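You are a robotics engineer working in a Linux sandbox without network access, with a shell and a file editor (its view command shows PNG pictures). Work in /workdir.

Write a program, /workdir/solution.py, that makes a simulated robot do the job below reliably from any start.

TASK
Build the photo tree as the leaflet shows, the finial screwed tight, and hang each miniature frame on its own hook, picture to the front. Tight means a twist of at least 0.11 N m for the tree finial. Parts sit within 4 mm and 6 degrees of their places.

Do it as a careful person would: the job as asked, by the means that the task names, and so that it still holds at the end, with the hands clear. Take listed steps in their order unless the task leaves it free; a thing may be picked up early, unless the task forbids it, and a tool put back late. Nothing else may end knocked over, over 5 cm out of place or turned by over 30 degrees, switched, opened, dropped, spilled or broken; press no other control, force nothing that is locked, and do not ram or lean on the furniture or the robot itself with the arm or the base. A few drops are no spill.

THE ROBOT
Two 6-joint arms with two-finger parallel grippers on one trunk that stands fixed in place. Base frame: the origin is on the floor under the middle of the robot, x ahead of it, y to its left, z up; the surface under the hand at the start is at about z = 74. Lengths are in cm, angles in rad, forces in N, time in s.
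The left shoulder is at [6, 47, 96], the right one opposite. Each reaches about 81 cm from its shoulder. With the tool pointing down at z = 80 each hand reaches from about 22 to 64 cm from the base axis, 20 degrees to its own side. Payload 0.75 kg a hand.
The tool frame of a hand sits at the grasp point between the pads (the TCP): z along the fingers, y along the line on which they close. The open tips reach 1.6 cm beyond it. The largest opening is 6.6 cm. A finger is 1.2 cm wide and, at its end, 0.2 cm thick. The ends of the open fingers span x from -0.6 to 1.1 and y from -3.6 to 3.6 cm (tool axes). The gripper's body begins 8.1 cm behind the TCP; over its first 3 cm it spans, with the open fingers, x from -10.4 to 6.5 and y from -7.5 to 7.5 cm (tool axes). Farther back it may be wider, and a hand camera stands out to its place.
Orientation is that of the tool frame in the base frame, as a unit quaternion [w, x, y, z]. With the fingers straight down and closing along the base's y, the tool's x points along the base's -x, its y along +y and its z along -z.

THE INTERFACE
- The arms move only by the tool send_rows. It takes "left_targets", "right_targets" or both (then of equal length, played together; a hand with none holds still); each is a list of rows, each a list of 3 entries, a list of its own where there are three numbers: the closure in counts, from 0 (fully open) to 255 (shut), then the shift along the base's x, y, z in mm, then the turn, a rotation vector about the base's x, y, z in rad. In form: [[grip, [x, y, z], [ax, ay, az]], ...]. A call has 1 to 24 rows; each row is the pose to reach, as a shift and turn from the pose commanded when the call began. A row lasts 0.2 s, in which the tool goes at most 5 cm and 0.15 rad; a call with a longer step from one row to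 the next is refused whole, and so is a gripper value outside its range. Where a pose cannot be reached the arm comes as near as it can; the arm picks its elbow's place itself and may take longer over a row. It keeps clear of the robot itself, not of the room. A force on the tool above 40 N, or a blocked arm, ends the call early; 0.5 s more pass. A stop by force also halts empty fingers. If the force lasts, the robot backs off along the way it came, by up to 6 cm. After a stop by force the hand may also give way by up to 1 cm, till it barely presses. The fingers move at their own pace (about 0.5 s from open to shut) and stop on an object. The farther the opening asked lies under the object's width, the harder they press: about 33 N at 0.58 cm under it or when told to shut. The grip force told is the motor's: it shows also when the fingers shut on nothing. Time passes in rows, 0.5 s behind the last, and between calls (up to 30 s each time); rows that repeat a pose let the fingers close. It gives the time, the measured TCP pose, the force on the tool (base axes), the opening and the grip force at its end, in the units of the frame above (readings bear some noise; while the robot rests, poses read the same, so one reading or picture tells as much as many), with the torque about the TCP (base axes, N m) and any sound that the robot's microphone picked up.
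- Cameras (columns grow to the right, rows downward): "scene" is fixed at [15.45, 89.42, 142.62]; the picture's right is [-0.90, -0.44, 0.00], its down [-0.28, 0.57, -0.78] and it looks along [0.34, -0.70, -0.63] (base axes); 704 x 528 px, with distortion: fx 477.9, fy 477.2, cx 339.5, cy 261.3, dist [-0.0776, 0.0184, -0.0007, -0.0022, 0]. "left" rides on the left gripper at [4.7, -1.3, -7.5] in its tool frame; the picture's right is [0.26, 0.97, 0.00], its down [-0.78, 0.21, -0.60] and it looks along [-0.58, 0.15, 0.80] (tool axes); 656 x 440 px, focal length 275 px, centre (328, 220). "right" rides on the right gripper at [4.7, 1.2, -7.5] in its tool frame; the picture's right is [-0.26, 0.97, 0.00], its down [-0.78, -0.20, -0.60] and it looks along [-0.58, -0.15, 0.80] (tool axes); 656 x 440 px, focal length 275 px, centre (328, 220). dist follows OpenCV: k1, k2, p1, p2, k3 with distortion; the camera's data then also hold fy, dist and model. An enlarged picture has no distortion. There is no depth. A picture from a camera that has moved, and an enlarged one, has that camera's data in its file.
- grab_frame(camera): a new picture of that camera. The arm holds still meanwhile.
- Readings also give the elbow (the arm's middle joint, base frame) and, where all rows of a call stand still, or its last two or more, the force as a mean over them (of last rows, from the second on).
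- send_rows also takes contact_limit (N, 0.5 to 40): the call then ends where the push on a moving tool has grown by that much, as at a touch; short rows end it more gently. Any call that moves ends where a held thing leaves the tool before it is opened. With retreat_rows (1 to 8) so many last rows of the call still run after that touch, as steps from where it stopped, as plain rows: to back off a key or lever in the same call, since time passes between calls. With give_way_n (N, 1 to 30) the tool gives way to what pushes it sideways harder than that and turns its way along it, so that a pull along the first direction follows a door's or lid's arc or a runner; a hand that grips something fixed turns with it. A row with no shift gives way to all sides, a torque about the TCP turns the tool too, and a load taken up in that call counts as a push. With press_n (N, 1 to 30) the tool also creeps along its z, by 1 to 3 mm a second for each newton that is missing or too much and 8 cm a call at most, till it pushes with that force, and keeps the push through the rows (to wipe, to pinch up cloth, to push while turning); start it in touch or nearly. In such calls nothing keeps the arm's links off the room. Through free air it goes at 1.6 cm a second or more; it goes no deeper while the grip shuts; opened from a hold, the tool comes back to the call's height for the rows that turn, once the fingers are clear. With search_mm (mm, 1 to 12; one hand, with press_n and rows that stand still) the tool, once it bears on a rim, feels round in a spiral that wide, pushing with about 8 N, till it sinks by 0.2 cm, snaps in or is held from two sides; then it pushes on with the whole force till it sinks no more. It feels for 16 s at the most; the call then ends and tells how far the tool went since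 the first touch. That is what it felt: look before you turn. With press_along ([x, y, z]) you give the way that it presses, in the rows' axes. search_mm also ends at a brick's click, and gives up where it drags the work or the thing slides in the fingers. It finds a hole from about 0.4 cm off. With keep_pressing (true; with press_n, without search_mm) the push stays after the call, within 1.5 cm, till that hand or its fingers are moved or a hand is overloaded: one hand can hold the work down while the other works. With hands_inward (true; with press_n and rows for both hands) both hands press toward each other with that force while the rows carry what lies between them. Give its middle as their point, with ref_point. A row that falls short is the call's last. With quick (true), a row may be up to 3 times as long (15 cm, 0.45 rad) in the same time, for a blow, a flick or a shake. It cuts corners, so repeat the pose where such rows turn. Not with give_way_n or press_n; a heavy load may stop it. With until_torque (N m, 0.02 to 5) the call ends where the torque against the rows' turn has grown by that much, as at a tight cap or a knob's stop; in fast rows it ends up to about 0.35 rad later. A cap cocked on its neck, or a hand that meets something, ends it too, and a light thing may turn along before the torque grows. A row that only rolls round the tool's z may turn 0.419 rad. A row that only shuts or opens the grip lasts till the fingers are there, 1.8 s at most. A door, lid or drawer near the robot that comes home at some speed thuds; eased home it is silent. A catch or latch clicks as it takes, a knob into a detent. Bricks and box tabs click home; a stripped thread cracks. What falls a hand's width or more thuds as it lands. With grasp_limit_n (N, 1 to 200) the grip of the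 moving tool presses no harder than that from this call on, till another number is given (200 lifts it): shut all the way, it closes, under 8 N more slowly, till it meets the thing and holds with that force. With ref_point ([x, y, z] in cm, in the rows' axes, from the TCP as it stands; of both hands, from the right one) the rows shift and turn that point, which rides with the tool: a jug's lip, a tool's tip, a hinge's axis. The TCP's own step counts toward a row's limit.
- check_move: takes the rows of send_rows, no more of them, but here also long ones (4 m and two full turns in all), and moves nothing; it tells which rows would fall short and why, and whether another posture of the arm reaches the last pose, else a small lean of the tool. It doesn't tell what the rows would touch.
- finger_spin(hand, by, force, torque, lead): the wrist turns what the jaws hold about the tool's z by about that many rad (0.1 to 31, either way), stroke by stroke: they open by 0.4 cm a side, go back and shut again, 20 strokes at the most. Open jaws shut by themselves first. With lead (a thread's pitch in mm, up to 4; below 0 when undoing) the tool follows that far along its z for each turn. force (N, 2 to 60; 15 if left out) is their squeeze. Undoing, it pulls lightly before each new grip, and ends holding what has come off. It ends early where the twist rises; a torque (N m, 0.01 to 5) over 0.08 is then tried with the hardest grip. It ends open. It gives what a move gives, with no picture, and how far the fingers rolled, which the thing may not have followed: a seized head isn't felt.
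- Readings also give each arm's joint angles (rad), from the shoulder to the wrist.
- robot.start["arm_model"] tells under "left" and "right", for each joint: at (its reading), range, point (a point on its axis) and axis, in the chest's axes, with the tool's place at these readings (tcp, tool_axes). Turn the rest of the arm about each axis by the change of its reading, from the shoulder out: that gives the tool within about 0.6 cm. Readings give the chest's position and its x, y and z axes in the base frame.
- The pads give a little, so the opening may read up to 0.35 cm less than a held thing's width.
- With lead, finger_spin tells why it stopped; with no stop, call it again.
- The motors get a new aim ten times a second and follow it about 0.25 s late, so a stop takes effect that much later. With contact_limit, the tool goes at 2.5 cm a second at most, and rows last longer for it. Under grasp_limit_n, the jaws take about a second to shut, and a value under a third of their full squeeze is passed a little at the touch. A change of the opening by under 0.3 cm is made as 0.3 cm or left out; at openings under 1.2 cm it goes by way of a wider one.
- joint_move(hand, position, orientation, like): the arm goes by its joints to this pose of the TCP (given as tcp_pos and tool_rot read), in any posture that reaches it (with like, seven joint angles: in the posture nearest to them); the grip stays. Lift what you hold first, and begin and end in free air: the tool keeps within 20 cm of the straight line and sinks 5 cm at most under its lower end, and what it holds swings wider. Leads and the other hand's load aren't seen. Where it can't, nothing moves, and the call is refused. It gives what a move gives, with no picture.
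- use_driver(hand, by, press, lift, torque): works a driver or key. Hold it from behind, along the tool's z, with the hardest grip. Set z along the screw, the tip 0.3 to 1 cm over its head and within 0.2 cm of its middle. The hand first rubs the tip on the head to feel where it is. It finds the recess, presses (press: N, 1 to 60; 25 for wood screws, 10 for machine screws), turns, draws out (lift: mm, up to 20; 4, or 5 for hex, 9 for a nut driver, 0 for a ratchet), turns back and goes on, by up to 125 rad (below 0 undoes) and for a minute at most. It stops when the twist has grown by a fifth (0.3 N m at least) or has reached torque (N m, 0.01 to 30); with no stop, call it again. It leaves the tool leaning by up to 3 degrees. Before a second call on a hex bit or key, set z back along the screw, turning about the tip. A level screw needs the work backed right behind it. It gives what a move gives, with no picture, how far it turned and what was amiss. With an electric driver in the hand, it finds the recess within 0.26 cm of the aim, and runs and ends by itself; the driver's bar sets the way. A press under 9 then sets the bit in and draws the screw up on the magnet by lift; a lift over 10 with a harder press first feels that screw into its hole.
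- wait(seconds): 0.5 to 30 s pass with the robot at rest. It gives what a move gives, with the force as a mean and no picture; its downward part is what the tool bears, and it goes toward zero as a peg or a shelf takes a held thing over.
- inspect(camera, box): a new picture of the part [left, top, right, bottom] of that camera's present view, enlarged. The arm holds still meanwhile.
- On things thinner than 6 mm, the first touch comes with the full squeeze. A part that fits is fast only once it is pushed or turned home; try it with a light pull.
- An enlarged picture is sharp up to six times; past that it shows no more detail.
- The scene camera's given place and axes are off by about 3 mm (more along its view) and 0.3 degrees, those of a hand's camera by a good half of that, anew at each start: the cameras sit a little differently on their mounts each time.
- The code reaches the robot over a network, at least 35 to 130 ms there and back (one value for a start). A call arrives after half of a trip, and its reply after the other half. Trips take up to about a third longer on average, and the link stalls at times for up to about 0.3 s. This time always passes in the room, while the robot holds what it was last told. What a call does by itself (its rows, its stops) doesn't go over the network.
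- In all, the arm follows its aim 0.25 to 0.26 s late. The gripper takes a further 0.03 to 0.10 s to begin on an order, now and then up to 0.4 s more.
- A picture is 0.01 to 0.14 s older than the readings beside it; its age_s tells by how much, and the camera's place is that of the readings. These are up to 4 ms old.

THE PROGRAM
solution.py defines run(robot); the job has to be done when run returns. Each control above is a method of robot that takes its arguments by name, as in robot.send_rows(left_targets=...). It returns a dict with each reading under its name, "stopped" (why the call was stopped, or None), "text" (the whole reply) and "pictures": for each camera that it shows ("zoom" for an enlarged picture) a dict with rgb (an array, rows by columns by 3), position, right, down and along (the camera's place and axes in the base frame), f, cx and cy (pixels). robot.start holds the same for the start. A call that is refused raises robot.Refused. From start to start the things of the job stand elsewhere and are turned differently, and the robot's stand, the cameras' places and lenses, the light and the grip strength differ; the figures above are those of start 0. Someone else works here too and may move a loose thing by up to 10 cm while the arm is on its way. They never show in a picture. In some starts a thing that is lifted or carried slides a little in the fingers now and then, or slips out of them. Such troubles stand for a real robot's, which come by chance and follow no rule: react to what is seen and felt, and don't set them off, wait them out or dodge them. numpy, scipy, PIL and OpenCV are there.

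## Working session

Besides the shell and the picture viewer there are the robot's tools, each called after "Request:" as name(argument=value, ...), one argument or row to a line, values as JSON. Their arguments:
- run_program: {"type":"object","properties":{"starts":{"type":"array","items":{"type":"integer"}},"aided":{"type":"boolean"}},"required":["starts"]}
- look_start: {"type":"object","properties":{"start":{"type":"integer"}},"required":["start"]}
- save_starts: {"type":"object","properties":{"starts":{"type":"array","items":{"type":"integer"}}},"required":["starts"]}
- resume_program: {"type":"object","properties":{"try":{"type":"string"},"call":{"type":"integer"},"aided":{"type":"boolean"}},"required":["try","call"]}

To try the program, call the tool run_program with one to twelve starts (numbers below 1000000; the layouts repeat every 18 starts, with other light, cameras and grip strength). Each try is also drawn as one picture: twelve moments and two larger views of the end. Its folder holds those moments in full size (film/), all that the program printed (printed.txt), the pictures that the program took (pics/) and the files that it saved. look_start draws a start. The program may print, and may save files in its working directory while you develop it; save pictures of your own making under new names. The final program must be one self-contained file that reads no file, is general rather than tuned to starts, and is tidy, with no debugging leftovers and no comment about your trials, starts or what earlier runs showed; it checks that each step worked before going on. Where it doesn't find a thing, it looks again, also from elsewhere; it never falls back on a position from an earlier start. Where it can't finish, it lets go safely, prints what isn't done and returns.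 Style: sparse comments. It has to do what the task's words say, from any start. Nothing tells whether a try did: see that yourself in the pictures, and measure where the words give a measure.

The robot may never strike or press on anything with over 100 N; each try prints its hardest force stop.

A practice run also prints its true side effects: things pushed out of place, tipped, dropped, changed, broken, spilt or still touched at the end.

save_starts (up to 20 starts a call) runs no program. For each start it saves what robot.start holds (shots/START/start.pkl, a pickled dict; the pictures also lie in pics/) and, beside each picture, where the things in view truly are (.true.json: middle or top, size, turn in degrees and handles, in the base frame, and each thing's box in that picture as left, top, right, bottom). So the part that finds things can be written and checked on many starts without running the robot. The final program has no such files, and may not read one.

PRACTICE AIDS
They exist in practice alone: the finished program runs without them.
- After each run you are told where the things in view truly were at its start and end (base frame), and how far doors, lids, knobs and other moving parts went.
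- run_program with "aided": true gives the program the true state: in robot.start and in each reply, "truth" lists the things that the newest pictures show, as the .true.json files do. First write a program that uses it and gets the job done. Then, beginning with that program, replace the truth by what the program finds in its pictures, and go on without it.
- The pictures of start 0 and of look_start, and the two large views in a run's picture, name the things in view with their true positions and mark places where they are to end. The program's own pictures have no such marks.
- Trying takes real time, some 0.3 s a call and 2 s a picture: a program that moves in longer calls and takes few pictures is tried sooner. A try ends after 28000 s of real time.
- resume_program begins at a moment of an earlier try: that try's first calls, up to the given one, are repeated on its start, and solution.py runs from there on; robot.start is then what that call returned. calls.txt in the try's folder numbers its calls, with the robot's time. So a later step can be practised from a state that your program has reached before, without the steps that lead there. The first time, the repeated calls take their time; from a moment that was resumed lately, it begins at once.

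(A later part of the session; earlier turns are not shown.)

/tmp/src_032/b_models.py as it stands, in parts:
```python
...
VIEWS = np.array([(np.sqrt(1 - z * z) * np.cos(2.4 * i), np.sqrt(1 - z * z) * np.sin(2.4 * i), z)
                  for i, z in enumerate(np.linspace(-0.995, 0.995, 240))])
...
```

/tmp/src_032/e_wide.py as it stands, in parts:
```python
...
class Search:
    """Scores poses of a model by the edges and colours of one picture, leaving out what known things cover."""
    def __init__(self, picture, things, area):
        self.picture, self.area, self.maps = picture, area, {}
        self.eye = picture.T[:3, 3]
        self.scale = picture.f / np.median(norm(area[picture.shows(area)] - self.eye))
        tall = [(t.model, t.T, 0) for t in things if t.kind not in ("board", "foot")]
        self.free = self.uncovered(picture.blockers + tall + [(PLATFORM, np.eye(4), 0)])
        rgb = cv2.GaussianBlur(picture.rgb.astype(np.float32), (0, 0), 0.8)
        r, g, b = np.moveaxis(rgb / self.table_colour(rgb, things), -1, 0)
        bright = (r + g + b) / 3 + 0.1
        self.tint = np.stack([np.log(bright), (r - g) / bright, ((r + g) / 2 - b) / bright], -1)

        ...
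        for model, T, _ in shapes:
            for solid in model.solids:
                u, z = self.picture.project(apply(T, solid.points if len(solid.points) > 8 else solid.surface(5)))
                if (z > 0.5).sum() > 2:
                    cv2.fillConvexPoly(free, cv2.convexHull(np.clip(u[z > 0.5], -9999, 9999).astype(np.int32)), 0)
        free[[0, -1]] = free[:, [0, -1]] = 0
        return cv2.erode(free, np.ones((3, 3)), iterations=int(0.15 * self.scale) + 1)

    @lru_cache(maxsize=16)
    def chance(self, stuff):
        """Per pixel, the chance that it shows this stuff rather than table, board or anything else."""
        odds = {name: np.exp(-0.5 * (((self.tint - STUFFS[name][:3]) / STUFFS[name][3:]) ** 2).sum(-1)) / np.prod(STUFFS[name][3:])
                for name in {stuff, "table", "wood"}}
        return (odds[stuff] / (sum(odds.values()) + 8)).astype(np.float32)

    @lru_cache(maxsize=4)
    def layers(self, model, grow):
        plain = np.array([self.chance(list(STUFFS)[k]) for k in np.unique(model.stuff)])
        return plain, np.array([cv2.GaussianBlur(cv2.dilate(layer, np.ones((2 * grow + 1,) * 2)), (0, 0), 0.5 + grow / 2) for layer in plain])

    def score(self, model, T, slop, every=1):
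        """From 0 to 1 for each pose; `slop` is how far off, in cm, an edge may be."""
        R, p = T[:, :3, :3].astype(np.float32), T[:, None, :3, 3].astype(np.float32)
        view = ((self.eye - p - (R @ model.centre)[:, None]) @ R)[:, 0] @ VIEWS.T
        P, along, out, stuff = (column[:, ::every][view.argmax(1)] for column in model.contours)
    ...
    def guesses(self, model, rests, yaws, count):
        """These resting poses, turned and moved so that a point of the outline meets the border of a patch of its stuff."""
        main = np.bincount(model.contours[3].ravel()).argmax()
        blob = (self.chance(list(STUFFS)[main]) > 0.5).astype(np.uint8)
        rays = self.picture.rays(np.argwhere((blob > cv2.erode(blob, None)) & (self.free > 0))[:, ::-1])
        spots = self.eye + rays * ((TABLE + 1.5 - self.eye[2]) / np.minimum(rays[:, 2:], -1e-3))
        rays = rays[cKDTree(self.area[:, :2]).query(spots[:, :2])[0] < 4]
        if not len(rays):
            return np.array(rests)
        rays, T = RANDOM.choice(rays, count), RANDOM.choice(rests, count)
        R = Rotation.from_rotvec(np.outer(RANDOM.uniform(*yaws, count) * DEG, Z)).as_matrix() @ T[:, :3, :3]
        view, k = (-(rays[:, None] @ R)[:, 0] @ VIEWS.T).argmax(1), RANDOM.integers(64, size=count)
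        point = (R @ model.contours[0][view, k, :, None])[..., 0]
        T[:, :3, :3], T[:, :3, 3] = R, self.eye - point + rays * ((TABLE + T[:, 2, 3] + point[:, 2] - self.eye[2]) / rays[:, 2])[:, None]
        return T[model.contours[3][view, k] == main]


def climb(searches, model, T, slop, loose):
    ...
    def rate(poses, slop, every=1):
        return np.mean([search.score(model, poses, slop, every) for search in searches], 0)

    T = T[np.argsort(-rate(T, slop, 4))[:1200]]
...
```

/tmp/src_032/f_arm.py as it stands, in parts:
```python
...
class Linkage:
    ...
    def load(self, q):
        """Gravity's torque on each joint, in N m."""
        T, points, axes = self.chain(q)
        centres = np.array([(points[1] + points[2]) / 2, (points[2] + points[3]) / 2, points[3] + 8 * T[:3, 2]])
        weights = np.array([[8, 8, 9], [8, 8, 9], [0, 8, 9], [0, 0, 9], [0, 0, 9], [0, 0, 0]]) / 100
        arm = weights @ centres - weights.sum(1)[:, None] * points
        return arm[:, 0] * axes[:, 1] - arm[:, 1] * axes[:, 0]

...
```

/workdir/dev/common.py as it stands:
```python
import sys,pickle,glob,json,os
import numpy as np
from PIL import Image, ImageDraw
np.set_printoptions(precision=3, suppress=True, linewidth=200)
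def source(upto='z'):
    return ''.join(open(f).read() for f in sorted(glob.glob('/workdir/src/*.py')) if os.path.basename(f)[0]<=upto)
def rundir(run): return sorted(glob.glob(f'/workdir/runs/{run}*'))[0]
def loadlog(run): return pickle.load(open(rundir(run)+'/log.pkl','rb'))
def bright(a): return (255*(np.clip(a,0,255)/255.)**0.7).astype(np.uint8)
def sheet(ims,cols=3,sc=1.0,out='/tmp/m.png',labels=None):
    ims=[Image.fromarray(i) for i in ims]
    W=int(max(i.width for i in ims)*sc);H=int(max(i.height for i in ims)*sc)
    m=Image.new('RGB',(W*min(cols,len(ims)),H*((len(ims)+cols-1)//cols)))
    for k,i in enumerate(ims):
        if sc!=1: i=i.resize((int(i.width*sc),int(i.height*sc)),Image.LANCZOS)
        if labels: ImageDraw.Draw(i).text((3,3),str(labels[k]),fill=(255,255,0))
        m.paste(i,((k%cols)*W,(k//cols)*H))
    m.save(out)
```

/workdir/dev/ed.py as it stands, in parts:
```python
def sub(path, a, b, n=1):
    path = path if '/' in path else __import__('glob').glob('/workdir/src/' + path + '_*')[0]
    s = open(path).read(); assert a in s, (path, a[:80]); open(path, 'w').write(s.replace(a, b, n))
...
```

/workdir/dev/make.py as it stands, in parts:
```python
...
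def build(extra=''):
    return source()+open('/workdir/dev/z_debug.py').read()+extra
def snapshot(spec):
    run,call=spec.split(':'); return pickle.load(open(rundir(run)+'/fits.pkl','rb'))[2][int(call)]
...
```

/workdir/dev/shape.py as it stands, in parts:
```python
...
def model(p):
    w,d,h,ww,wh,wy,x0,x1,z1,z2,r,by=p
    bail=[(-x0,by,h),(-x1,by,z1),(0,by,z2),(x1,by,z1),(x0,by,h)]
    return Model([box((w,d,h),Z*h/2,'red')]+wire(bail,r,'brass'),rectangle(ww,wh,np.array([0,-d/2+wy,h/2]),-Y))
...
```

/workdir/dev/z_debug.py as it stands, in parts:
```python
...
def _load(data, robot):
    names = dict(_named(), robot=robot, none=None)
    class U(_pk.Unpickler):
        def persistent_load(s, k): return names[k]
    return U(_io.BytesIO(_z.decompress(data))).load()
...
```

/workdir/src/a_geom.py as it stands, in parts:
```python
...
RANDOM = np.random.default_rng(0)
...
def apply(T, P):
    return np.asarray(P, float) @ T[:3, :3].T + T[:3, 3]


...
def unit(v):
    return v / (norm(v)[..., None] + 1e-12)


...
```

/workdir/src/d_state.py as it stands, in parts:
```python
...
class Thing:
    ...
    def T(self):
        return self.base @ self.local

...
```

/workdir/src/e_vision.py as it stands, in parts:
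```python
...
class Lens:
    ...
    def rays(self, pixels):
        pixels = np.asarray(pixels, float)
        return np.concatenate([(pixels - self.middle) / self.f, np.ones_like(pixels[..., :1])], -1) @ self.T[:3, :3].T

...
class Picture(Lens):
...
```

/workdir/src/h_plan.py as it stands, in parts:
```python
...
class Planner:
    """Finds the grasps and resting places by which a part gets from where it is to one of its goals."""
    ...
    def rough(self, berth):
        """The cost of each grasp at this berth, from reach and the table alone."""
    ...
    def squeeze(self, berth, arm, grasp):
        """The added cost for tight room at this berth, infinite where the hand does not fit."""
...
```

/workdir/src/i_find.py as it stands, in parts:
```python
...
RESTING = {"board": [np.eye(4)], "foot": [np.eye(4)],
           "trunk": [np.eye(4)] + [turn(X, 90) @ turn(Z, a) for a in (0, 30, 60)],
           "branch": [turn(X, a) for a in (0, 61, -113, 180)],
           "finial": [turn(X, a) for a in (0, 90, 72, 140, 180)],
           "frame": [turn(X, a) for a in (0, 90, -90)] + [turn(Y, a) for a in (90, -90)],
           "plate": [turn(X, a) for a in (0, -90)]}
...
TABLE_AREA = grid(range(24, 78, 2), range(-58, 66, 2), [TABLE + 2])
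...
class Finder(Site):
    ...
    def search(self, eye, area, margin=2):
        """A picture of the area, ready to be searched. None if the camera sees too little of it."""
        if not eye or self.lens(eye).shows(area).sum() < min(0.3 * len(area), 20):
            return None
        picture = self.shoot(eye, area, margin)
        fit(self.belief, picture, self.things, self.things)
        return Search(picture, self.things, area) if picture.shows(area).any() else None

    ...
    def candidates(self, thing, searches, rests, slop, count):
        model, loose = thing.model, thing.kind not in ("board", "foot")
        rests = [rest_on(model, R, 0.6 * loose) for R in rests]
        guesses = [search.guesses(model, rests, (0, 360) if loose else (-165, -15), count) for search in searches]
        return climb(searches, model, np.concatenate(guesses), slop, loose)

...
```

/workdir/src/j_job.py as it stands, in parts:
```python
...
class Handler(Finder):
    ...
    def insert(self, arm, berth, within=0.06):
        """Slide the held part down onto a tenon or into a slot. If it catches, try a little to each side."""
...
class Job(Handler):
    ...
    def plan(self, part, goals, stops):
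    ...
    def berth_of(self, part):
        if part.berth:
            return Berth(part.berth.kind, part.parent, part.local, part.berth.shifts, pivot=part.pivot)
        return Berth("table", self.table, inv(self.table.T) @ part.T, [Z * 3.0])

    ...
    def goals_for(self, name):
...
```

```bash
cd /workdir; cat src/e_vision.py src/f_arm.py
```

```text
# ---------------------------------------------------------------- fitting models to pictures

OPPONENT = np.array([[1 / 3, 1 / 3, 1 / 3], [0.8, -0.8, 0], [0.4, 0.4, -0.8]], np.float32)


def pick(image, pixels, layer=...):
    u = np.clip(pixels + 0.5, 0, np.array(image.shape[:-3:-1]) - 1).astype(int)
    return image[layer, u[..., 1], u[..., 0]]


class Lens:
    """How a camera sees, with the models of what stands in its way."""

    def __init__(self, shot, eye, blockers=()):
        self.eye, self.T, self.f, self.blockers = eye, eye.T, shot["f"], list(blockers)
        self.middle = np.array([shot["cx"], shot["cy"]]) - 0.5
        self.size, self.barrel = np.array(shot["rgb"].shape[1::-1]), shot.get("dist", [0])[0]

    def project(self, P):
        Q = (P - self.T[:3, 3]) @ self.T[:3, :3]
        z = np.maximum(Q[..., 2], 1e-3)
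        u = Q[..., :2] / z[..., None]
        if self.barrel:
            u = u * (1 + self.barrel * np.minimum(norm(u), 1) ** 2)[..., None]
        return u * self.f + self.middle, z

    def rays(self, pixels):
        pixels = np.asarray(pixels, float)
        return np.concatenate([(pixels - self.middle) / self.f, np.ones_like(pixels[..., :1])], -1) @ self.T[:3, :3].T

    def shows(self, P, things=()):
        u, z = self.project(P)
        seen = (z > 2) & (u > 4).all(1) & (u < self.size - 5).all(1)
        for model, T, grow in self.blockers + [(t.model, t.T, 0.0) for t in things]:
            if seen.any():
                seen[seen] = ~model.hides(apply(inv(T), self.T[:3, 3]), apply(inv(T), P[seen]), grow)
        return seen


class Picture(Lens):
    def __init__(self, shot, eye, blockers):
        super().__init__(shot, eye, blockers)
        self.rgb = shot["rgb"]
        smooth = cv2.GaussianBlur(self.rgb.astype(np.float32), (0, 0), 0.8) @ OPPONENT.T
        grain = np.median(norm(smooth[::3, 2::3] - smooth[::3, :-2:3])) / 2
        self.image = smooth / max(grain, 0.3)

    @lru_cache(maxsize=8)
    def edge_maps(self, shrink):
        """Edge strength by direction, eight of them, on a shrunk and softened picture."""
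        image = cv2.resize(self.image, None, fx=1 / shrink, fy=1 / shrink, interpolation=cv2.INTER_AREA)
        gx, gy = (cv2.Sobel(image, cv2.CV_32F, *d) / 8 for d in ((1, 0), (0, 1)))
        maps = []
        for angle in np.arange(8) * np.pi / 8:
            c, s = np.cos(angle), np.sin(angle)
            g = np.maximum(norm(gx * c + gy * s) - 2 * norm(gy * c - gx * s), 0).astype(np.float32)
            g = cv2.dilate(g * g / (g * g + 16), np.ones((3, 3)))
            maps.append(np.pad(cv2.GaussianBlur(g, (0, 0), 1.2), 1))
        return np.array(maps)

    def edge_score(self, pixels, normals, shrink):
        way = np.round(np.arctan2(normals[..., 1], normals[..., 0]) * 8 / np.pi).astype(int) % 8
        return pick(self.edge_maps(shrink), (pixels + 0.5) / shrink + 0.5, way)


class Sight:
    """Points along the edges of one thing that a picture should show."""

    def __init__(self, picture, thing, things, step=5):
        self.picture, self.thing, T = picture, thing, thing.T
        P, along, _ = thing.model.edges_from(apply(inv(T), picture.T[:3, 3]), step / picture.f)
        seen = picture.shows(apply(T, P), things)
        self.P = P[seen]
        self.u, depth = picture.project(apply(T, self.P))
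        self.blur = max(0.022 * picture.f / np.median(depth), 1.0) if seen.any() else 1.0
        self.tangent = unit(picture.project(apply(T, self.P + 0.01 * along[seen]))[0] - self.u)
        self.normal = self.tangent[:, ::-1] * (1, -1)
        self.match = np.zeros(len(self.P))

    def slopes(self, directions):
        """How far the points move along these picture directions, per twist of the thing about its origin."""
        picture, T = self.picture, self.thing.T
        W = apply(T, self.P)
        u, z = picture.project(W)
        g = np.c_[directions * picture.f, -((u - picture.middle) * directions).sum(1)] / z[:, None]
        g = g @ picture.T[:3, :3].T
        return np.c_[g, np.cross(W - T[:3, 3], g)]

    def chain(self):
        return adjoint(pose(-self.thing.T[:3, 3])) @ (self.thing.jacobian() - self.picture.eye.jacobian())

    def probe(self, reach):
        """Candidate edges on the normal through each point."""
        reach = int(max(reach, 2.5 * self.blur)) + 1
        steps = np.arange(-reach - 2, reach + 3)
        profile = 0
        for slide in (-2, 0, 2):
            at = ((self.u + slide * self.tangent)[:, None] + steps[:, None] * self.normal[:, None]).astype(np.float32)
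            profile += cv2.remap(self.picture.image, at, None, cv2.INTER_LINEAR, borderMode=cv2.BORDER_REPLICATE) / 3
        g = norm(profile[:, 2:] - profile[:, :-2]) / 2
        before, here, after = g[:, :-2], g[:, 1:-1], g[:, 2:]
        self.strength = np.where((here >= before) & (here > after) & (here > 1.2), here ** 2 / (here ** 2 + 9), 0)
        self.offset = steps[2:-2] + np.clip((before - after) / np.minimum(2 * (before + after) - 4 * here, -1e-6), -.5, .5)

    def evidence(self, width):
        """Information on the thing's twist, capped by what the model's own errors allow."""
        u, width = self.picture.project(apply(self.thing.T, self.P))[0], max(width, self.blur)
        miss = self.offset - ((u - self.u) * self.normal).sum(1)[:, None]
        weight = self.strength * np.exp(-0.5 * (miss / width) ** 2)
        best = np.arange(len(u)), weight.argmax(1)
        self.match, J = weight[best], self.slopes(self.normal)
        weighted = J.T * self.match / (2 * width ** 2)
        A, g = weighted @ J, weighted @ miss[best]
        centre = apply(self.thing.T, self.P.mean(0))
        ray = centre - self.picture.T[:3, 3]
        move = adjoint(pose(centre - self.thing.T[:3, 3]))
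        floor = move @ block_diag(np.eye(3) * 0.01 ** 2 + np.outer(ray, ray) * 0.005 ** 2, np.eye(3) * 0.003 ** 2) @ move.T
        cap = np.linalg.inv(np.eye(6) + A @ floor)
        return cap @ A, cap @ g


def sights_of(picture, targets, things, step=5):
    picture.T = picture.eye.T
    return [s for s in (Sight(picture, t, things, step) for t in targets) if len(s.P) >= 6]


def lock_on(picture, sights, root):
    """Coarse alignment: the draw from the present doubt that lays the most model edges on picture edges."""
    motion = np.concatenate([np.stack([s.slopes(np.tile(d, (len(s.P), 1))) for d in np.eye(2)], 1) @ (s.chain() @ root)
                             for s in sights])
    some = RANDOM.permutation(len(motion))[:400]
    motion, u, normal = motion[some], *(np.vstack([getattr(s, a) for s in sights])[some] for a in ("u", "normal"))
    _, size, modes = np.linalg.svd(motion.reshape(2 * len(some), -1) / np.sqrt(len(some)), full_matrices=False)
    n = min(int((size > 1.5).sum()), 8)
    if not n:
        return np.zeros(len(root)), 3 * size[0] + 2
    flat = (motion @ modes[:n].T).reshape(-1, n).T
    shrink = int(np.clip(size[0] / 7, 1, 5))
    draws = RANDOM.normal(size=(4000, n)) * 1.2
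    draws[0] = 0
    for jitter in (5, 3.5, 2.5, 1.5, 1, 0):
        score = picture.edge_score(u + (draws @ flat).reshape(len(draws), -1, 2), normal, shrink).mean(1)
        best = draws[np.argsort(0.003 * (draws ** 2).sum(1) - score)[:30]]
        noise = RANDOM.normal(size=(800, n)) * np.minimum(jitter * shrink / size[:n], 0.8)
        draws = np.vstack([best, best[RANDOM.integers(30, size=800)] + noise])
    return best[0] @ modes[:n], 4.0 * shrink + 2


def fit(belief, picture, targets, things, least=0.3):
    """Update the belief from one picture. Returns how well each target's edges were found, from 0 to 1."""
    sights = sights_of(picture, targets, things)
    if not sights:
        return {}
    root = belief.root()
    y, reach = lock_on(picture, sights, root)
    belief.nudge(root @ y)
    for reach in (reach, max(reach / 2, 4), 4, 3):
        sights = sights_of(picture, targets, things)
        for s in sights:
            s.probe(reach)
        chains = [s.chain() @ root for s in sights]
        for width in reach * np.array([0.5, 0.35, 0.25]):
            H, pull = np.eye(len(y)), -y
            for s, chain in zip(sights, chains):
                A, g = s.evidence(width)
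                if s.match.mean() > least or reach > 3:
                    H += chain.T @ A @ chain
                    pull = pull + chain.T @ g
            d = np.linalg.solve(H, pull)
            belief.nudge(root @ d)
            picture.T, y = picture.eye.T, y + d
    belief.cov = root @ np.linalg.solve(H, root.T)
    return {s.thing: s for s in sights}


# ---------------------------------------------------------------- the arms

UPPER, ELBOW_OFFSET, FORE, WRIST = 30.0, 5.955, 30.0, 19.97
LOW = np.array([-1.6, -1.7, 0.36, -2.95, -1.72, -2.95])
HIGH = np.array([2.2, 1.15, 2.95, 2.95, 2.12, 2.95])
LEVER = np.array([45.0, 50.0, 35.0, 12.0, 20.0, 8.0])
DOWN = np.diag([-1.0, 1, -1, 1])
COUNTS = ((0, 0.99, 1.9, 3.51, 4.99, OPEN), (255, 215, 180, 120, 60, 0))


def about_y(a):
    c, s = np.cos(a), np.sin(a)
    return np.array([[c, 0, s], [0, 1, 0], [-s, 0, c]])


def about_z(a):
    c, s = np.cos(a), np.sin(a)
    return np.array([[c, -s, 0], [s, c, 0], [0, 0, 1]])


def facing(yaw, pitch):
    """Fingers down, then leaned by `pitch` degrees toward the heading `yaw`."""
    return turn(Z, yaw) @ turn(Y, -pitch) @ DOWN


class Linkage:
    """The nominal kinematics of one arm."""

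    def __init__(self, side):
        self.side, self.shoulder = side, np.array([6.0, 47.0 * side, 96.0])

    def chain(self, q):
        """The tool's pose, and a point and the direction of each joint's axis."""
        R1 = about_z(-self.side * q[0])
        R3 = R1 @ about_y(q[1] + q[2])
        R4 = R3 @ about_z(-self.side * q[3])
        R6 = R4 @ about_y(q[4]) @ about_z(-self.side * q[5])
        elbow = self.shoulder + R1 @ about_y(q[1]) @ (ELBOW_OFFSET, 0, UPPER)
        wrist = elbow + FORE * R3[:, 2]
        points = np.array([self.shoulder, self.shoulder, elbow, wrist, wrist, wrist])
        axes = np.array([-self.side * Z, R1[:, 1], R1[:, 1], -self.side * R3[:, 2], R4[:, 1], -self.side * R6[:, 2]])
        return pose(wrist + WRIST * R6[:, 2], R6), points, axes

    def angles(self, T):
        """For each tool pose the two postures with the elbow up, the wrist bent either way; NaN out of reach."""
        x, y, h = np.moveaxis(T[..., :3, 3] - WRIST * T[..., :3, 2] - self.shoulder, -1, 0)
        r, upper = np.hypot(x, y), np.hypot(UPPER, ELBOW_OFFSET)
        cos = (r * r + h * h - upper ** 2 - FORE ** 2) / (2 * upper * FORE)
        bend = np.arccos(np.where(abs(cos) < 1, cos, np.nan))
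        heading, lead = np.arctan2(y, x), np.arctan2(ELBOW_OFFSET, UPPER)
        lift = np.arctan2(r, h) - np.arctan2(FORE * np.sin(bend), upper + FORE * cos)
        c, s, cp, sp = np.cos(heading), np.sin(heading), np.cos(lift + bend), np.sin(lift + bend)
        forearm = np.stack([np.stack(v, -1) for v in ((c * cp, s * cp, -sp), (-s, c, 0 * c), (c * sp, s * sp, cp))], -2)
        M = forearm @ T[..., :3, :3]
        roll, spin = np.arctan2(M[..., 1, 2], M[..., 0, 2]), np.arctan2(M[..., 2, 1], -M[..., 2, 0])
        q = np.stack([-self.side * heading, lift - lead, bend + lead, -self.side * roll,
                      np.arccos(np.clip(M[..., 2, 2], -1, 1)), -self.side * spin], -1)
        return np.stack([q, q * (1, 1, 1, 1, -1, 1) - np.copysign((0, 0, 0, np.pi, 0, np.pi), q)], -2)

    def strain(self, T):
        """A cost for working in these postures. It grows toward the joints' limits and toward a straight wrist."""
        q = self.angles(T)
        room = np.minimum(q - LOW, HIGH - q)
        room[..., 4] = np.minimum(room[..., 4], abs(q[..., 4]) - 0.14)
        cost = (np.maximum(1 - room / (0.3, 0.3, 0.5, 0.3, 0.3, 0.3), 0) ** 2).sum(-1) * 2
        return np.where((room > 0).all(-1), cost + 0.1 * abs(q[..., 3]) + 0.1 * abs(q[..., 5]), np.inf)

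    def load(self, q):
        """Gravity's torque on each joint, in N m."""
        T, points, axes = self.chain(q)
        centres = np.array([(points[1] + points[2]) / 2, (points[2] + points[3]) / 2, points[3] + 8 * T[:3, 2]])
        weights = np.array([[8, 8, 9], [8, 8, 9], [0, 8, 9], [0, 0, 9], [0, 0, 9], [0, 0, 0]]) / 100
        arm = weights @ centres - weights.sum(1)[:, None] * points
        return arm[:, 0] * axes[:, 1] - arm[:, 1] * axes[:, 0]

    def balls(self, q):
        """Centres and radii of spheres round the links, the last three round the hand."""
        T, points, _ = self.chain(q)
        t = np.linspace(0, 1, 7)[:, None]
        centres = np.vstack([points[1] + t * (points[2] - points[1]), points[2] + t[1:] * (points[3] - points[2]),
                             apply(T, [(0, 0, -16), (-1.5, 0, -10), (0, 0, -3)])])
        return centres, np.array([7, 5, 4, 4, 4, 5, 6, 6, 5, 4.5, 4.5, 5, 4.5, 5.5, 9.5, 6])


class Arm(Linkage):
    """An arm whose joints stick, sag and read a little wrong. `T` is where its tool truly is."""

    WOBBLE = np.array([2.0, 2.5, 2.5, 4.0, 4.0, 4.0]) / 1000
    NOISE = np.array([0.5, 0.5, 0.6, 0.8, 0.8, 0.8]) / 1000

    def __init__(self, robot, belief, name):
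        super().__init__(1 if name == "left" else -1)
        self.robot, self.belief, self.name = robot, belief, name
        # Joint offsets, joint flex under gravity, the shoulder's place, and what changes from move to move.
        sigma = np.r_[np.full(6, 0.03), 0, 0.002, 0.004, 0.01, 0.01, 0, np.full(3, 0.25), self.WOBBLE]
        self.error, self.at = np.zeros(len(sigma)), belief.add(self, sigma)
        self.slack, self.count, self.held, self.dropped = np.zeros(6), 0, None, False
        self.read(robot.start)
        self.command, self.astray = self.aim(), True
        self.mount = inv(self.T) @ camera_pose(robot.start["pictures"][name])
        self.camera = Thing(belief, name, None, self, self.mount, spread(0.15, 0.15, 0.25, 0.25))
        self.fingers = Thing(belief, "fingers", None, self, np.eye(4), spread(0.02, 0.02, 0.1, 0.1))

    def read(self, reply):
        self.q = np.delete(reply[self.name + "_joint angles"], 2)
        self.opening, self.reply = reply[self.name + "_grip_width"], reply
        turned = Rotation.from_quat(np.roll(reply[self.name + "_tool_rot"], -1)).as_matrix()
        self.refine(pose(reply[self.name + "_tcp_pos"], turned), 0.5)

    def refine(self, tool, turn_weight):
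        """Joint angles are rounded; the tool's pose tells them more finely."""
        T, points, axes = self.chain(self.q)
        weight = np.r_[np.full(3, 0.1), np.full(3, turn_weight)]
        J = np.vstack([np.cross(axes, T[:3, 3] - points).T, axes.T]) * weight[:, None]
        self.q = self.q + np.linalg.solve(J.T @ J + np.eye(6), J.T @ (gap(tool, T) * weight))
        self.frames = None

    def true_angles(self, q):
        return q + self.error[:6] + self.error[6:12] * self.load(q) + self.error[15:]

    def true_chain(self, q):
        T, points, axes = self.chain(self.true_angles(q))
        return pose(self.error[12:15]) @ T, points + self.error[12:15], axes

    @property
    def T(self):
        self.frames = self.frames or self.true_chain(self.q)
        return self.frames[0]

    @property
    def bend(self):
        return int(self.true_angles(self.q)[4] < 0)

    def outline(self, eye, q=None):
        """The models that may hide things from this camera, each with its pose and a margin."""
        T, points, _ = self.true_chain(self.q if q is None else q)
        shapes = [(finger_model(round(self.opening, 1)), T, 0.15)]
        if eye is not self.camera:
            shapes.append((palm_model(self.side), T, 0.0))
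            shapes += [(LINK, pointing(a, b - a), 0.0) for a, b in ((points[1], points[2]), (points[2], points[3]))]
        return shapes

    def jacobian(self):
        _, points, axes = self.frames or self.true_chain(self.q)
        screws = np.vstack([np.cross(points, axes).T, axes.T])
        J = np.zeros((6, len(self.belief.cov)))
        J[:, self.at] = np.hstack([screws, screws * self.load(self.q), np.eye(6, 3), screws])
        return J

    def nudge(self, d):
        self.error, self.frames = self.error + d, None

    def posture(self, T, bend=None):
        """The joint readings at which the tool truly has this pose, the wrist bent as now unless told."""
        angles = self.angles(pose(-self.error[12:15]) @ T)[self.bend if bend is None else bend]
        if not ((angles > LOW - 0.1) & (angles < HIGH + 0.1)).all():
            raise Trouble(f"the {self.name} arm cannot reach there")
        q = angles
        for _ in range(2):
            q = q + angles - self.true_angles(q)
        return q

    def play(self, q):
        """Per joint: how far it hangs below its aim, and half the width of the band in which it sticks."""
        load = self.load(q)
        return (np.array([0, 2.9, 0, 0, 0, 0]) * load / 1000,
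                (np.array([2.2, 8, 5.5, 1.7, 2.2, 2]) + np.array([0, 1.45, 0, 0, 0, 0]) * abs(load)) / 1000)

    def aim(self):
        return self.q - self.play(self.q)[0] + self.slack

    def moved(self, reply, aim, command):
        before = self.q
        self.read(reply)
        self.shaken(norm((self.q - before) * LEVER))
        sag = self.play(self.q)[0]
        self.command, self.slack = command, aim + sag - self.q
        self.dropped |= "left the tool" in (reply["stopped"] or "")
        if reply["stopped"] or "out of reach" in reply["text"] or abs(self.slack).max() > 0.4:
            note("ASTRAY", self.slack, self.q, reply["stopped"] or reply["text"][-300:])  #D
            self.command, self.slack, self.astray = self.q, sag, True
            raise Stopped(reply["stopped"] or f"the {self.name} arm fell short")

    def send(self, aims, **how):
        """One call through these joint aims."""
        bias, origin = self.command - self.aim(), self.chain(self.command)[0]
        steps = [gap(self.chain(a + bias)[0], origin) for a in aims]
        rows = [[int(self.count), (10 * d[:3]).tolist(), d[3:].tolist()] for d in steps]
        self.moved(self.robot.send_rows(**{self.name + "_targets": rows}, **how), aims[-1], aims[-1] + bias)

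    def swing(self, q):
        """A move by the joints. It leaves the commanded pose known."""
        aim = q - self.play(q)[0]
        T = self.chain(aim)[0]
        turned = np.roll(Rotation.from_matrix(T[:3, :3]).as_quat(), 1)
        reply = self.robot.joint_move(hand=self.name, position=T[:3, 3].tolist(), orientation=turned.tolist(),
                                      like=np.insert(aim, 2, 0).tolist())
        self.astray = False
        self.moved(reply, aim, aim)

    def drive(self, path, pace=3.0, touching=False, **how):
        """Follow these postures, leading each joint by its play."""
        aims, q, slack, way, leg = [], self.q, self.slack, np.zeros(6), np.zeros(6)
        for goal in path:
            sag, band = self.play(goal)
            step = np.where(abs(goal - q) * LEVER > 0.012, goal - q, 0)
            now = np.sign(step)
            leg = np.where(now * way < 0, 0, leg) + abs(step)
            way = np.where(now != 0, now, way)
            slack = np.where(now != 0, now * np.maximum(0.85 * band, now * slack), slack)
            if not aims:
                aims.append(q - self.play(q)[0] + slack)
            q = q + step
            aims.append(q - sag + slack)
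        aims += [aims[-1]] * 3
        while aims:
            rows, last = [], self.aim()
            while aims and len(rows) < 24:
                n, over = 1, np.inf
                while over > 1:
                    step = (aims[0] - last) / n
                    d = gap(self.chain(last + step)[0], self.chain(last)[0])
                    over = max(norm(d[:3]) / pace, norm(d[3:]) / min(0.05 * pace, 0.12), abs(step).max() / 0.15)
                    n = int(n * over) + 1 if over > 1 else n
                last = last + step
                rows.append(last)
                aims = aims[n == 1:]
            self.send(rows, **how)
        if not touching:
            pulled = (way != 0) & (way * (q - self.q) < leg - 0.0007)
            self.slack = np.where(pulled, way * self.play(self.q)[1], self.slack)

    def line(self, T, pace=1.5, **how):
        """Move the tool straight to this pose."""
        start, d = self.T, gap(T, self.T)
        n = int(max(norm(d[:3]) / pace, norm(d[3:]) / 0.1)) + 1
        path = np.array([self.posture(nudged(start, d * i / n)) for i in range(1, n + 1)])
        if abs(np.diff(np.vstack([self.q, path]), axis=0)).max() > 0.7:
            raise Trouble(f"the {self.name} wrist would have to flip")
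        self.drive(path, max(pace, 1.0) * 1.3, **how)

    def settle(self, T, within=0.1, point=PINCH, tries=6, give=(1, 1, 1), **how):
        """Bring the tool to this pose. `point` is the place on it that matters; `give` widens `within` per axis."""
        weight = 1 / np.r_[within * np.array(give), np.full(3, 0.008 + 0.05 * within)]
        for k in range(tries):
            miss = gap(T @ pose(point), self.T @ pose(point)) * weight
            if norm(miss) < 1 + 0.12 * k:
                return True
            # Turning the shoulder or the elbow back is coarse, so the other joints make up small errors.
            _, points, axes = self.frames
            J = np.vstack([np.cross(axes, apply(self.T, point) - points).T, axes.T]) * weight[:, None]
            way = np.sign(self.slack) * (0, 1, 1, 0, 0, 0)
            fine = lsq_linear(J, miss, (np.where(way > 0, 0, -1), np.where(way < 0, 0, 1)), "bvls")
            if norm(fine.fun) < 0.7 and norm(fine.x * LEVER) < 0.8:
                self.drive([self.q + fine.x], **how)
            else:
                self.line(T, **how)
        return False

    def roll(self, angle, advance=0.0):
        """Turn the last joint, a positive angle screwing in, while the tool advances along its axis."""
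        n = int(abs(angle) / 0.14) + 1
        d = self.posture(self.T @ shift(z=advance)) - self.q - self.side * angle * np.eye(6)[5]
        aims = [self.aim() + d * min(i / n, 1) for i in range(1, n + 2)]
        for i in range(0, len(aims), 24):
            self.send(aims[i:i + 24])

    def twist(self):
        """The torque, in N m, with which the hand screws in."""
        return -self.T[:3, 2] @ self.reply[self.name + "_ft_torque"]

    def slack_off(self):
        """Stop pushing: no joint is left aiming beyond its play."""
        band = self.play(self.q)[1]
        self.send([self.aim() - self.slack + np.clip(self.slack, -0.5 * band, 0.5 * band)])

    def jaws(self, opening, **how):
        self.count, self.dropped = round(np.interp(opening, *COUNTS)), False
        self.send([self.aim()] * 2, **how)

    def parked(self):
        """The posture in which the arm waits. With a part in hand it stays where it is."""
        return self.q if self.held else self.rest

    def holds(self):
        return bool(self.held) and self.opening > self.grasp.width - 0.45 - 0.2 * self.grasp.width and not self.dropped

    def shaken(self, travel):
        keep = np.exp(-travel / 15)
        wobble = slice(self.at.stop - 6, self.at.stop)
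        self.error[15:] *= keep
        self.belief.fade(wobble, keep, np.hypot(self.WOBBLE * np.sqrt(1 - keep ** 2), self.NOISE * min(travel * 5, 1)))
        self.frames = None


def camera_pose(shot):
    return pose(shot["position"], Rotation.from_matrix(np.array([shot["right"], shot["down"], shot["along"]]).T).as_matrix())
```

```bash
cd /workdir; cat dev/ed.py dev/show.py; cat > /tmp/mem.py <<'E'
import sys; sys.path.insert(0,'/workdir/dev')
from make import *
import resource,types,time
exec(build())
def rss(): return resource.getrusage(resource.RUSAGE_SELF).ru_maxrss//1024
print(rss())
st=pickle.load(open('/workdir/shots/3/start.pkl','rb'))
job=Job(types.SimpleNamespace(start=st))
print(rss())
pic=Picture(st['pictures']['scene'],job.scene,[])
s=Search(pic,[],TABLE_AREA)
for th in (job.branch_board,job.frame_board,job.foot,job.parts['long']):
    t=time.time(); f=job.candidates(th,[s],RESTING[th.kind],0.5+th.model.radius/20,60000); print(th.name,rss(),time.time()-t)
E
python3 /tmp/mem.py
```

```text
def sub(path, a, b, n=1):
    path = path if '/' in path else __import__('glob').glob('/workdir/src/' + path + '_*')[0]
    s = open(path).read(); assert a in s, (path, a[:80]); open(path, 'w').write(s.replace(a, b, n))
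def cut(path, a, b, new):
    """replace from the start of a up to the start of b"""
    path = path if '/' in path else __import__('glob').glob('/workdir/src/' + path + '_*')[0]
    s = open(path).read(); i = s.index(a); j = s.index(b, i + 1) if b else len(s); open(path, 'w').write(s[:i] + new + s[j:])
# show.py RUN calls... : pictures of these calls with the fitted edges (env C columns, S scale, R=1 raw)
import sys; sys.path.insert(0,'/workdir/dev')
from common import *
import cv2
def numbers(args):
    out=[]
    for a in args: out+=list(range(int(a.split('-')[0]),int(a.split('-')[-1])+1))
    return out
def pictures(run):
    d=rundir(run); base,fits,_=pickle.load(open(d+'/fits.pkl','rb')); _,log=loadlog(run)
    files=sorted(glob.glob(d+'/pics/*.png'),key=lambda f:int(os.path.basename(f).split('_')[0]))
    calls=[base+i+1 for i,e in enumerate(log) if e[2].get('pictures')]
    return dict(zip(calls,files[len(files)-len(calls):])),fits
if __name__=='__main__':
    files,fits=pictures(sys.argv[1]); ims=[]
    for c in numbers(sys.argv[2:]):
        if c not in files: continue
        rgb=np.array(Image.open(files[c]).convert('RGB'))
        im=np.ascontiguousarray((255*(rgb/max(np.percentile(rgb,99.5),60)).clip(0,1)**0.7).astype(np.uint8)); text=str(c)
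        if c in fits and not os.environ.get('R'):
            for name,u,m in fits[c][2]:
                text+=f' {name[:3]}{float(m.mean()):.2f}'
                for v,k in zip(np.round(u).astype(int),m): cv2.circle(im,(int(v[0]),int(v[1])),1,(0,255,0) if k>0.4 else (255,0,255),-1)
        cv2.putText(im,text,(3,14),0,0.45,(255,255,0),1); ims.append(im)
    sheet(ims,cols=int(os.environ.get('C',2)),sc=float(os.environ.get('S',1)))
107
108
branch board 520 1.315765619277954
frame board 556 0.9041187763214111
foot 556 0.951629638671875
long 556 0.9172954559326172
```

```bash
cd /workdir; for s in 1 2 7 8 9 12 13 14 16; do echo == $s; grep -E "TESTDROP|TROUBLE|CRASH" runs/033_start$s/notes.txt | cut -c1-110 | head -14; done; grep -h face runs/033_*/notes.txt
```

```text
== 1
[609] TROUBLE Trouble('the red frame misses its hook') 
[616] TROUBLE Trouble('no way to handle the red') 
[619] TROUBLE Trouble('no way to handle the red') 
[621] TROUBLE Trouble('no way to handle the red') 
[623] TROUBLE Trouble('no way to handle the red') 
[625] TROUBLE Trouble('no way to handle the red') 
== 2
[303] TROUBLE Missing(<<run_path>.Thing object at 0x7ff99b10f120>) short
[342] TROUBLE Missing(<<run_path>.Thing object at 0x7ff99b10f120>) short
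[344] TROUBLE Trouble('no way to handle the short') 
[346] TROUBLE Trouble('no way to handle the short') 
[348] TROUBLE Trouble('no way to handle the short') 
[350] TROUBLE Trouble('no way to handle the short') 
== 7
[268] TESTDROP short [52.6 15.3 90.3]
[268] TROUBLE Stopped('test drop') 
[276] TROUBLE Trouble('no way to handle the short') 
[279] TROUBLE Trouble('no way to handle the short') 
[281] TROUBLE Trouble('no way to handle the short') 
[283] TROUBLE Trouble('no way to handle the short') 
[285] TROUBLE Trouble('no way to handle the short') 
== 8
[117] TESTDROP long [42.3 17.6 88.2]
[117] TROUBLE Stopped('test drop') 
[218] TESTDROP middle [37.7  6.9 94.3]
[218] TROUBLE Stopped('test drop') 
[382] TESTDROP finial [ 38.2   8.5 103.1]
[382] TROUBLE Stopped('test drop') 
[387] TROUBLE Trouble('no way to handle the finial') 
[389] TROUBLE Trouble('no way to handle the finial') 
[391] TROUBLE Trouble('no way to handle the finial') 
[393] TROUBLE Trouble('no way to handle the finial') 
[395] TROUBLE Trouble('no way to handle the finial') 
== 9
[389] TROUBLE Trouble('the plate does not go in') 
[820] TESTDROP white [ 53.  -19.7  96.5]
[820] TROUBLE Stopped('test drop') 
[837] TROUBLE Trouble('no way to handle the white') 
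[841] TROUBLE Trouble('no way to handle the white') 
[843] TROUBLE Trouble('no way to handle the white') 
[845] TROUBLE Trouble('no way to handle the white') 
[847] TROUBLE Trouble('no way to handle the white') 
== 12
[87] TROUBLE Stopped('stopped in row 13 (left hand): the held thing left the tool; the commanded pose is now t
[474] TESTDROP plate [37.5  6.8 78.1]
[474] TROUBLE Stopped('test drop') 
[494] TROUBLE Trouble('the plate has moved') 
[502] TROUBLE Trouble('no way to handle the plate') 
[504] TROUBLE Trouble('no way to handle the plate') 
[506] TROUBLE Trouble('no way to handle the plate') 
[508] TROUBLE Trouble('no way to handle the plate') 
== 13
[65] TROUBLE Stopped('stopped in row 4 (right hand): the held thing left the tool; the commanded pose is now t
[180] TROUBLE Trouble('the left arm cannot reach there') 
[182] TROUBLE Trouble('no way to handle the long') 
[184] TROUBLE Trouble('no way to handle the long') 
[438] TROUBLE Missing(<<run_path>.Thing object at 0x7f769f8ff120>) short
[861] TESTDROP blue [ 56.  -25.2  80.5]
[861] TROUBLE Stopped('test drop') 
[1032] TESTDROP purple [ 47.4 -13.8  97.5]
[1032] TROUBLE Stopped('test drop') 
[1040] TROUBLE Trouble('no way to handle the purple') 
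[1043] TROUBLE Trouble('no way to handle the purple') 
[1045] TROUBLE Trouble('no way to handle the purple') 
[1047] TROUBLE Trouble('no way to handle the purple') 
[1049] TROUBLE Trouble('no way to handle the purple') 
== 14
[214] TESTDROP upper trunk [41.5  9.  87.5]
[214] TROUBLE Stopped('test drop') 
[222] TROUBLE Trouble('no way to handle the upper trunk') 
[226] TROUBLE Trouble('no way to handle the upper trunk') 
[228] TROUBLE Trouble('no way to handle the upper trunk') 
[230] TROUBLE Trouble('no way to handle the upper trunk') 
[232] TROUBLE Trouble('no way to handle the upper trunk') 
== 16
[87] TESTDROP lower trunk [39.4  7.7 79.5]
[87] TROUBLE Stopped('test drop') 
[629] TESTDROP red [ 38.2 -17.7  83. ]
[629] TROUBLE Stopped('test drop') 
[717] TROUBLE Trouble('the red has moved') 
[751] TROUBLE Missing(<<run_path>.Thing object at 0x7fa469d6f850>) red
[754] TROUBLE Stopped('stopped in row 8 (left hand): the held thing left the tool; the commanded pose is now t
[937] TROUBLE Trouble('the red is nowhere to be seen') 
[937] CRASH call:2265 < send:929 < _send:2319 < drive:968 < go:1225 < _go:2305 SystemError: enough
[483] face plate [ 0.46 -0.42  0.78] [0.09  nan]
[502] face plate [ 0.46 -0.43  0.78] [0.09  nan]
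[872] face blue [ 0.15 -0.19  0.97] [0.1]
[886] face blue [-0.1  -0.92  0.39] [0.29]
[1040] face purple [-0.25 -0.92  0.3 ] [0.02]
[636] face red [0.22 0.98 0.03] [0.01]
[653] face red [-0.11  0.27  0.96] [0.03]
[691] face red [-0.12 -0.91  0.39] [0.31]
[837] face white [-0.92 -0.36  0.15] [0.12]
```

```bash
cd /workdir; cat > /tmp/p.py <<'E'
import sys; sys.path.insert(0,'/workdir/dev')
from ed import *
W='/workdir/src/e_wide.py'; V='/workdir/src/e_vision.py'
sub(W,'''    @lru_cache(maxsize=16)
    def chance''','''    @remembered
    def chance''')
sub(W,'''    @lru_cache(maxsize=4)
    def layers''','''    @remembered
    def layers''')
sub(W,"self.picture, self.area, self.maps = picture, area, {}","self.picture, self.area = picture, area")
sub(V,'''    @lru_cache(maxsize=8)
    def edge_maps''','''    @remembered
    def edge_maps''')
sub(V,'''class Lens:''','''def remembered(method):
    """Keeps a method's results for as long as its object lives."""
    def wrapper(self, *args):
        kept = self.__dict__.setdefault("kept", {})
        if (method, args) not in kept:
            kept[method, args] = method(self, *args)
        return kept[method, args]
    return wrapper


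class Lens:''')
sub(W,'''        return np.mean([search.score(model, poses, slop, every) for search in searches], 0)
''','''        return np.concatenate([np.mean([search.score(model, some, slop, every) for search in searches], 0)
                               for some in np.array_split(poses, len(poses) // 2000 + 1)])
''')
sub(W,'''        view, k = (-(rays[:, None] @ R)[:, 0] @ VIEWS.T).argmax(1), RANDOM.integers(64, size=count)''','''        view, k = cKDTree(VIEWS).query(-unit((rays[:, None] @ R)[:, 0]))[1], RANDOM.integers(64, size=count)''')
E
python3 /tmp/p.py; python3 /tmp/mem.py
cat > dev/why.py <<'E'
# why.py RUN:CALL name : why the planner finds no way
import sys; sys.path.insert(0,'/workdir/dev')
from make import *
import types,time
exec(build())
def why(spec,name):
    job=_load(snapshot(spec),types.SimpleNamespace()); part=job.parts[name]
    print('==',spec,name,np.round(apply(part.T,part.model.centre),1),'axes',np.round(part.T[:3,:3].T,2).tolist(),'parent',getattr(part.parent,'name',None),'foot',np.round(job.foot.T[:2,3],1))
    holder=next((a for a in job.arms if a.held is part),None)
    P=Planner(job,part,holder); goals=job.goals_for(name)
    if not holder:
        start=job.berth_of(part); c=P.rough(start); ok=[i for i in np.flatnonzero(np.isfinite(c))]
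        good=[i for i in ok if np.isfinite(P.squeeze(start,*P.options[i]))]
        print('options',len(c),'rough',len(ok),'fit',len(good))
    t=time.time(); f=job.plan(part,goals,[]); print(f and (f[0].name,f[2].kind,np.round(f[2].T[:3,3],1),round(f[3],1)),round(time.time()-t,1))
    return job
if __name__=='__main__':
    for a,b in zip(sys.argv[1::2],sys.argv[2::2]): why(a,b)
E
python3 dev/why.py 033_start2:344 short 033_start7:276 short 033_start8:387 finial 033_start9:837 white 033_start12:502 plate 033_start13:1040 purple 033_start14:222 "upper trunk" 033_start1:616 red 033_start13:182 long
```

```text
107
108
branch board 200 1.1792306900024414
frame board 200 0.94319748878479
foot 207 0.9497189521789551
long 235 0.9421977996826172
== 033_start2:344 short [52.1  2.3 79.3] axes [[-0.88, 0.46, 0.16], [-0.46, -0.89, -0.02], [0.13, -0.09, 0.99]] parent left foot [36.4  4.4]
None 0.5
== 033_start7:276 short [69.8  0.6 76.3] axes [[-0.65, -0.76, 0.0], [-0.29, 0.25, -0.92], [0.7, -0.6, -0.38]] parent None foot [36.3  5.9]
options 1956 rough 0 fit 0
None 0.6
== 033_start8:387 finial [39.8  3.4 76.1] axes [[-0.98, -0.16, 0.1], [0.12, -0.09, 0.99], [-0.15, 0.98, 0.11]] parent None foot [37.7  7. ]
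options 1440 rough 88 fit 0
None 1.0
== 033_start9:837 white [50.3 -2.8 76.6] axes [[0.03, 0.02, -1.0], [0.99, 0.13, 0.03], [0.13, -0.99, -0.01]] parent None foot [36.9  4.4]
options 480 rough 0 fit 0
None 0.2
== 033_start12:502 plate [38.1  7.8 76.1] axes [[0.33, -0.95, -0.01], [0.94, 0.33, -0.05], [0.04, 0.01, 1.0]] parent None foot [41.2  8.4]
options 324 rough 87 fit 0
None 0.8
== 033_start13:1040 purple [ 41.5 -16.5  74.5] axes [[-0.74, -0.67, 0.0], [0.01, -0.0, 1.0], [-0.67, 0.74, 0.01]] parent None foot [36.9  5.2]
options 480 rough 68 fit 27
None 0.5
== 033_start14:222 upper trunk [52.7 16.  75.6] axes [[0.64, -0.77, 0.0], [-0.0, 0.0, 1.0], [-0.77, -0.64, 0.0]] parent None foot [41.2  8.9]
options 180 rough 18 fit 0
None 0.3
== 033_start1:616 red [35.  -3.7 89.4] axes [[0.2, -0.98, 0.0], [0.98, 0.2, 0.0], [-0.0, 0.0, 1.0]] parent right foot [37.1  6.6]
None 1.0
== 033_start13:182 long [36.6  5.8 86.6] axes [[0.28, -0.86, 0.43], [0.95, 0.31, 0.01], [-0.14, 0.41, 0.9]] parent left foot [36.8  5.2]
('left', 'table', array([47.8, -1.2, 74. ]), np.float64(16.2)) 0.7
```

```bash
cd /workdir; awk -F'[][]' '$2>=270 && $2<=345' runs/033_start2/notes.txt | cut -c1-170 | head -70; python3 dev/show.py 033_start2 296-303 && echo ok
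```

```text
[270]   down [ 0.4  0.9 13.   0.2 -0.  -0.2] [-5.6, 7.5, -2.4]
[271]   down [ 1.7  0.2  9.3  0.  -0.   0.1] [3.2, -2.6, 6.1]
[272]   down [-1.1  0.3  3.   0.1  0.2 -0.1] [12.2, -13.4, 3.0]
[273]   down [ 0.8  1.   0.7  0.2 -0.3 -0.1] [2.8, -1.8, 6.8]
[274]   down [ 2.   1.5 -0.1  0.4 -0.5  0.1] [-2.2, 3.8, 3.1]
[276] measure 0.81 0.47 [ 0.9  0.5 -0.1  0.1  0.3  0.2] slid [ 0.5 -0.2 -0.1  0.1  0.7 -0.2] doubt 0.022
[281] left threaded trunk 0.74 [ 0.   0.2 -0.4 -0.   0.3 -1. ]
[281] SNAP short
[281] plan short left goal [ 0.3   0.87  0.4  -0.22  0.47 -0.85] 5.4
[286] confirm short 0.75 [-0.2  0.1 -0.1]
[290] confirm short 0.73 [-0.1 -0.   0.1]
[293] gripped short 0.6 0.69 [ 1.  -0.3 -0.   0.2 -0.  -0.2]
[297] WEAK [('short', array([0.42, 0.38, 0.31]))]
[300] WEAK [('short', array([0.48, 0.43, 0.35]))]
[303] WEAK [('short', array([0.59, 0.53, 0.12]))]
[303] TROUBLE Missing(<<run_path>.Thing object at 0x7ff99b10f120>) short
[303] SNAP trouble
[304] review {'short': '0.19'}
[305] review {'short': '0.25'}
[305] SNAP short
[305] plan short left ('table', array([51.2,  0.8, 74. ])) [ 0.27  0.87  0.41 -0.42  0.49 -0.76] 15.0
[309] measure 0.37 9.00 [-0.6  1.4 30.7  0.5 -0.3  0.3] slid [ 0.5 -0.1  0.1 -0.   0.8 -0. ] doubt 0.127
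[311]   down [ 0.9  1.2  3.1  0.2 -0.1  0.1] [-12.4, 9.9, 6.5]
[312]   down [ 1.7  1.8  1.7  0.2 -0.3  0.1] [-15.3, 10.5, 7.3]
[313]   down [ 0.4  1.2 -1.3  0.2 -0.2  0.2] [4.3, -3.3, 4.1]
[314]   down [ 1.4  1.5 -2.3  0.5 -0.2 -0.2] [-15.8, 11.8, 7.1]
[319] left short 0.77 [-0.2  1.5 -0.2  0.   0.3 -2.5]
[319] plan short left goal [-0.43 -0.71 -0.56 -0.43  0.71 -0.56] 7.9
[324] confirm short 0.75 [-0.1 -0.1  0.3]
[329] confirm short 0.76 [ 0.  0. -0.]
[332] gripped short 0.6 0.69 [ 1.  -0.4  0.5 -0.3  0.3  0.3]
[336] WEAK [('short', array([0.02, 0.05, 0.04]))]
[339] WEAK [('short', array([0.01, 0.03, 0.09]))]
[342] WEAK [('short', array([0.03, 0.02, 0.31]))]
[342] TROUBLE Missing(<<run_path>.Thing object at 0x7ff99b10f120>) short
[342] SNAP trouble
[343] review {'short': '0.36'}
[344] review {'short': '0.44'}
[344] SNAP short
[344] TROUBLE Trouble('no way to handle the short') 
[344] SNAP trouble
[345] review {'short': '0.36'}
ok
```

```bash
cd /workdir; C=3 S=0.7 python3 dev/show.py 033_start2 288 290 295 296 297 334 335 336 342
```

```text
(no output)
```

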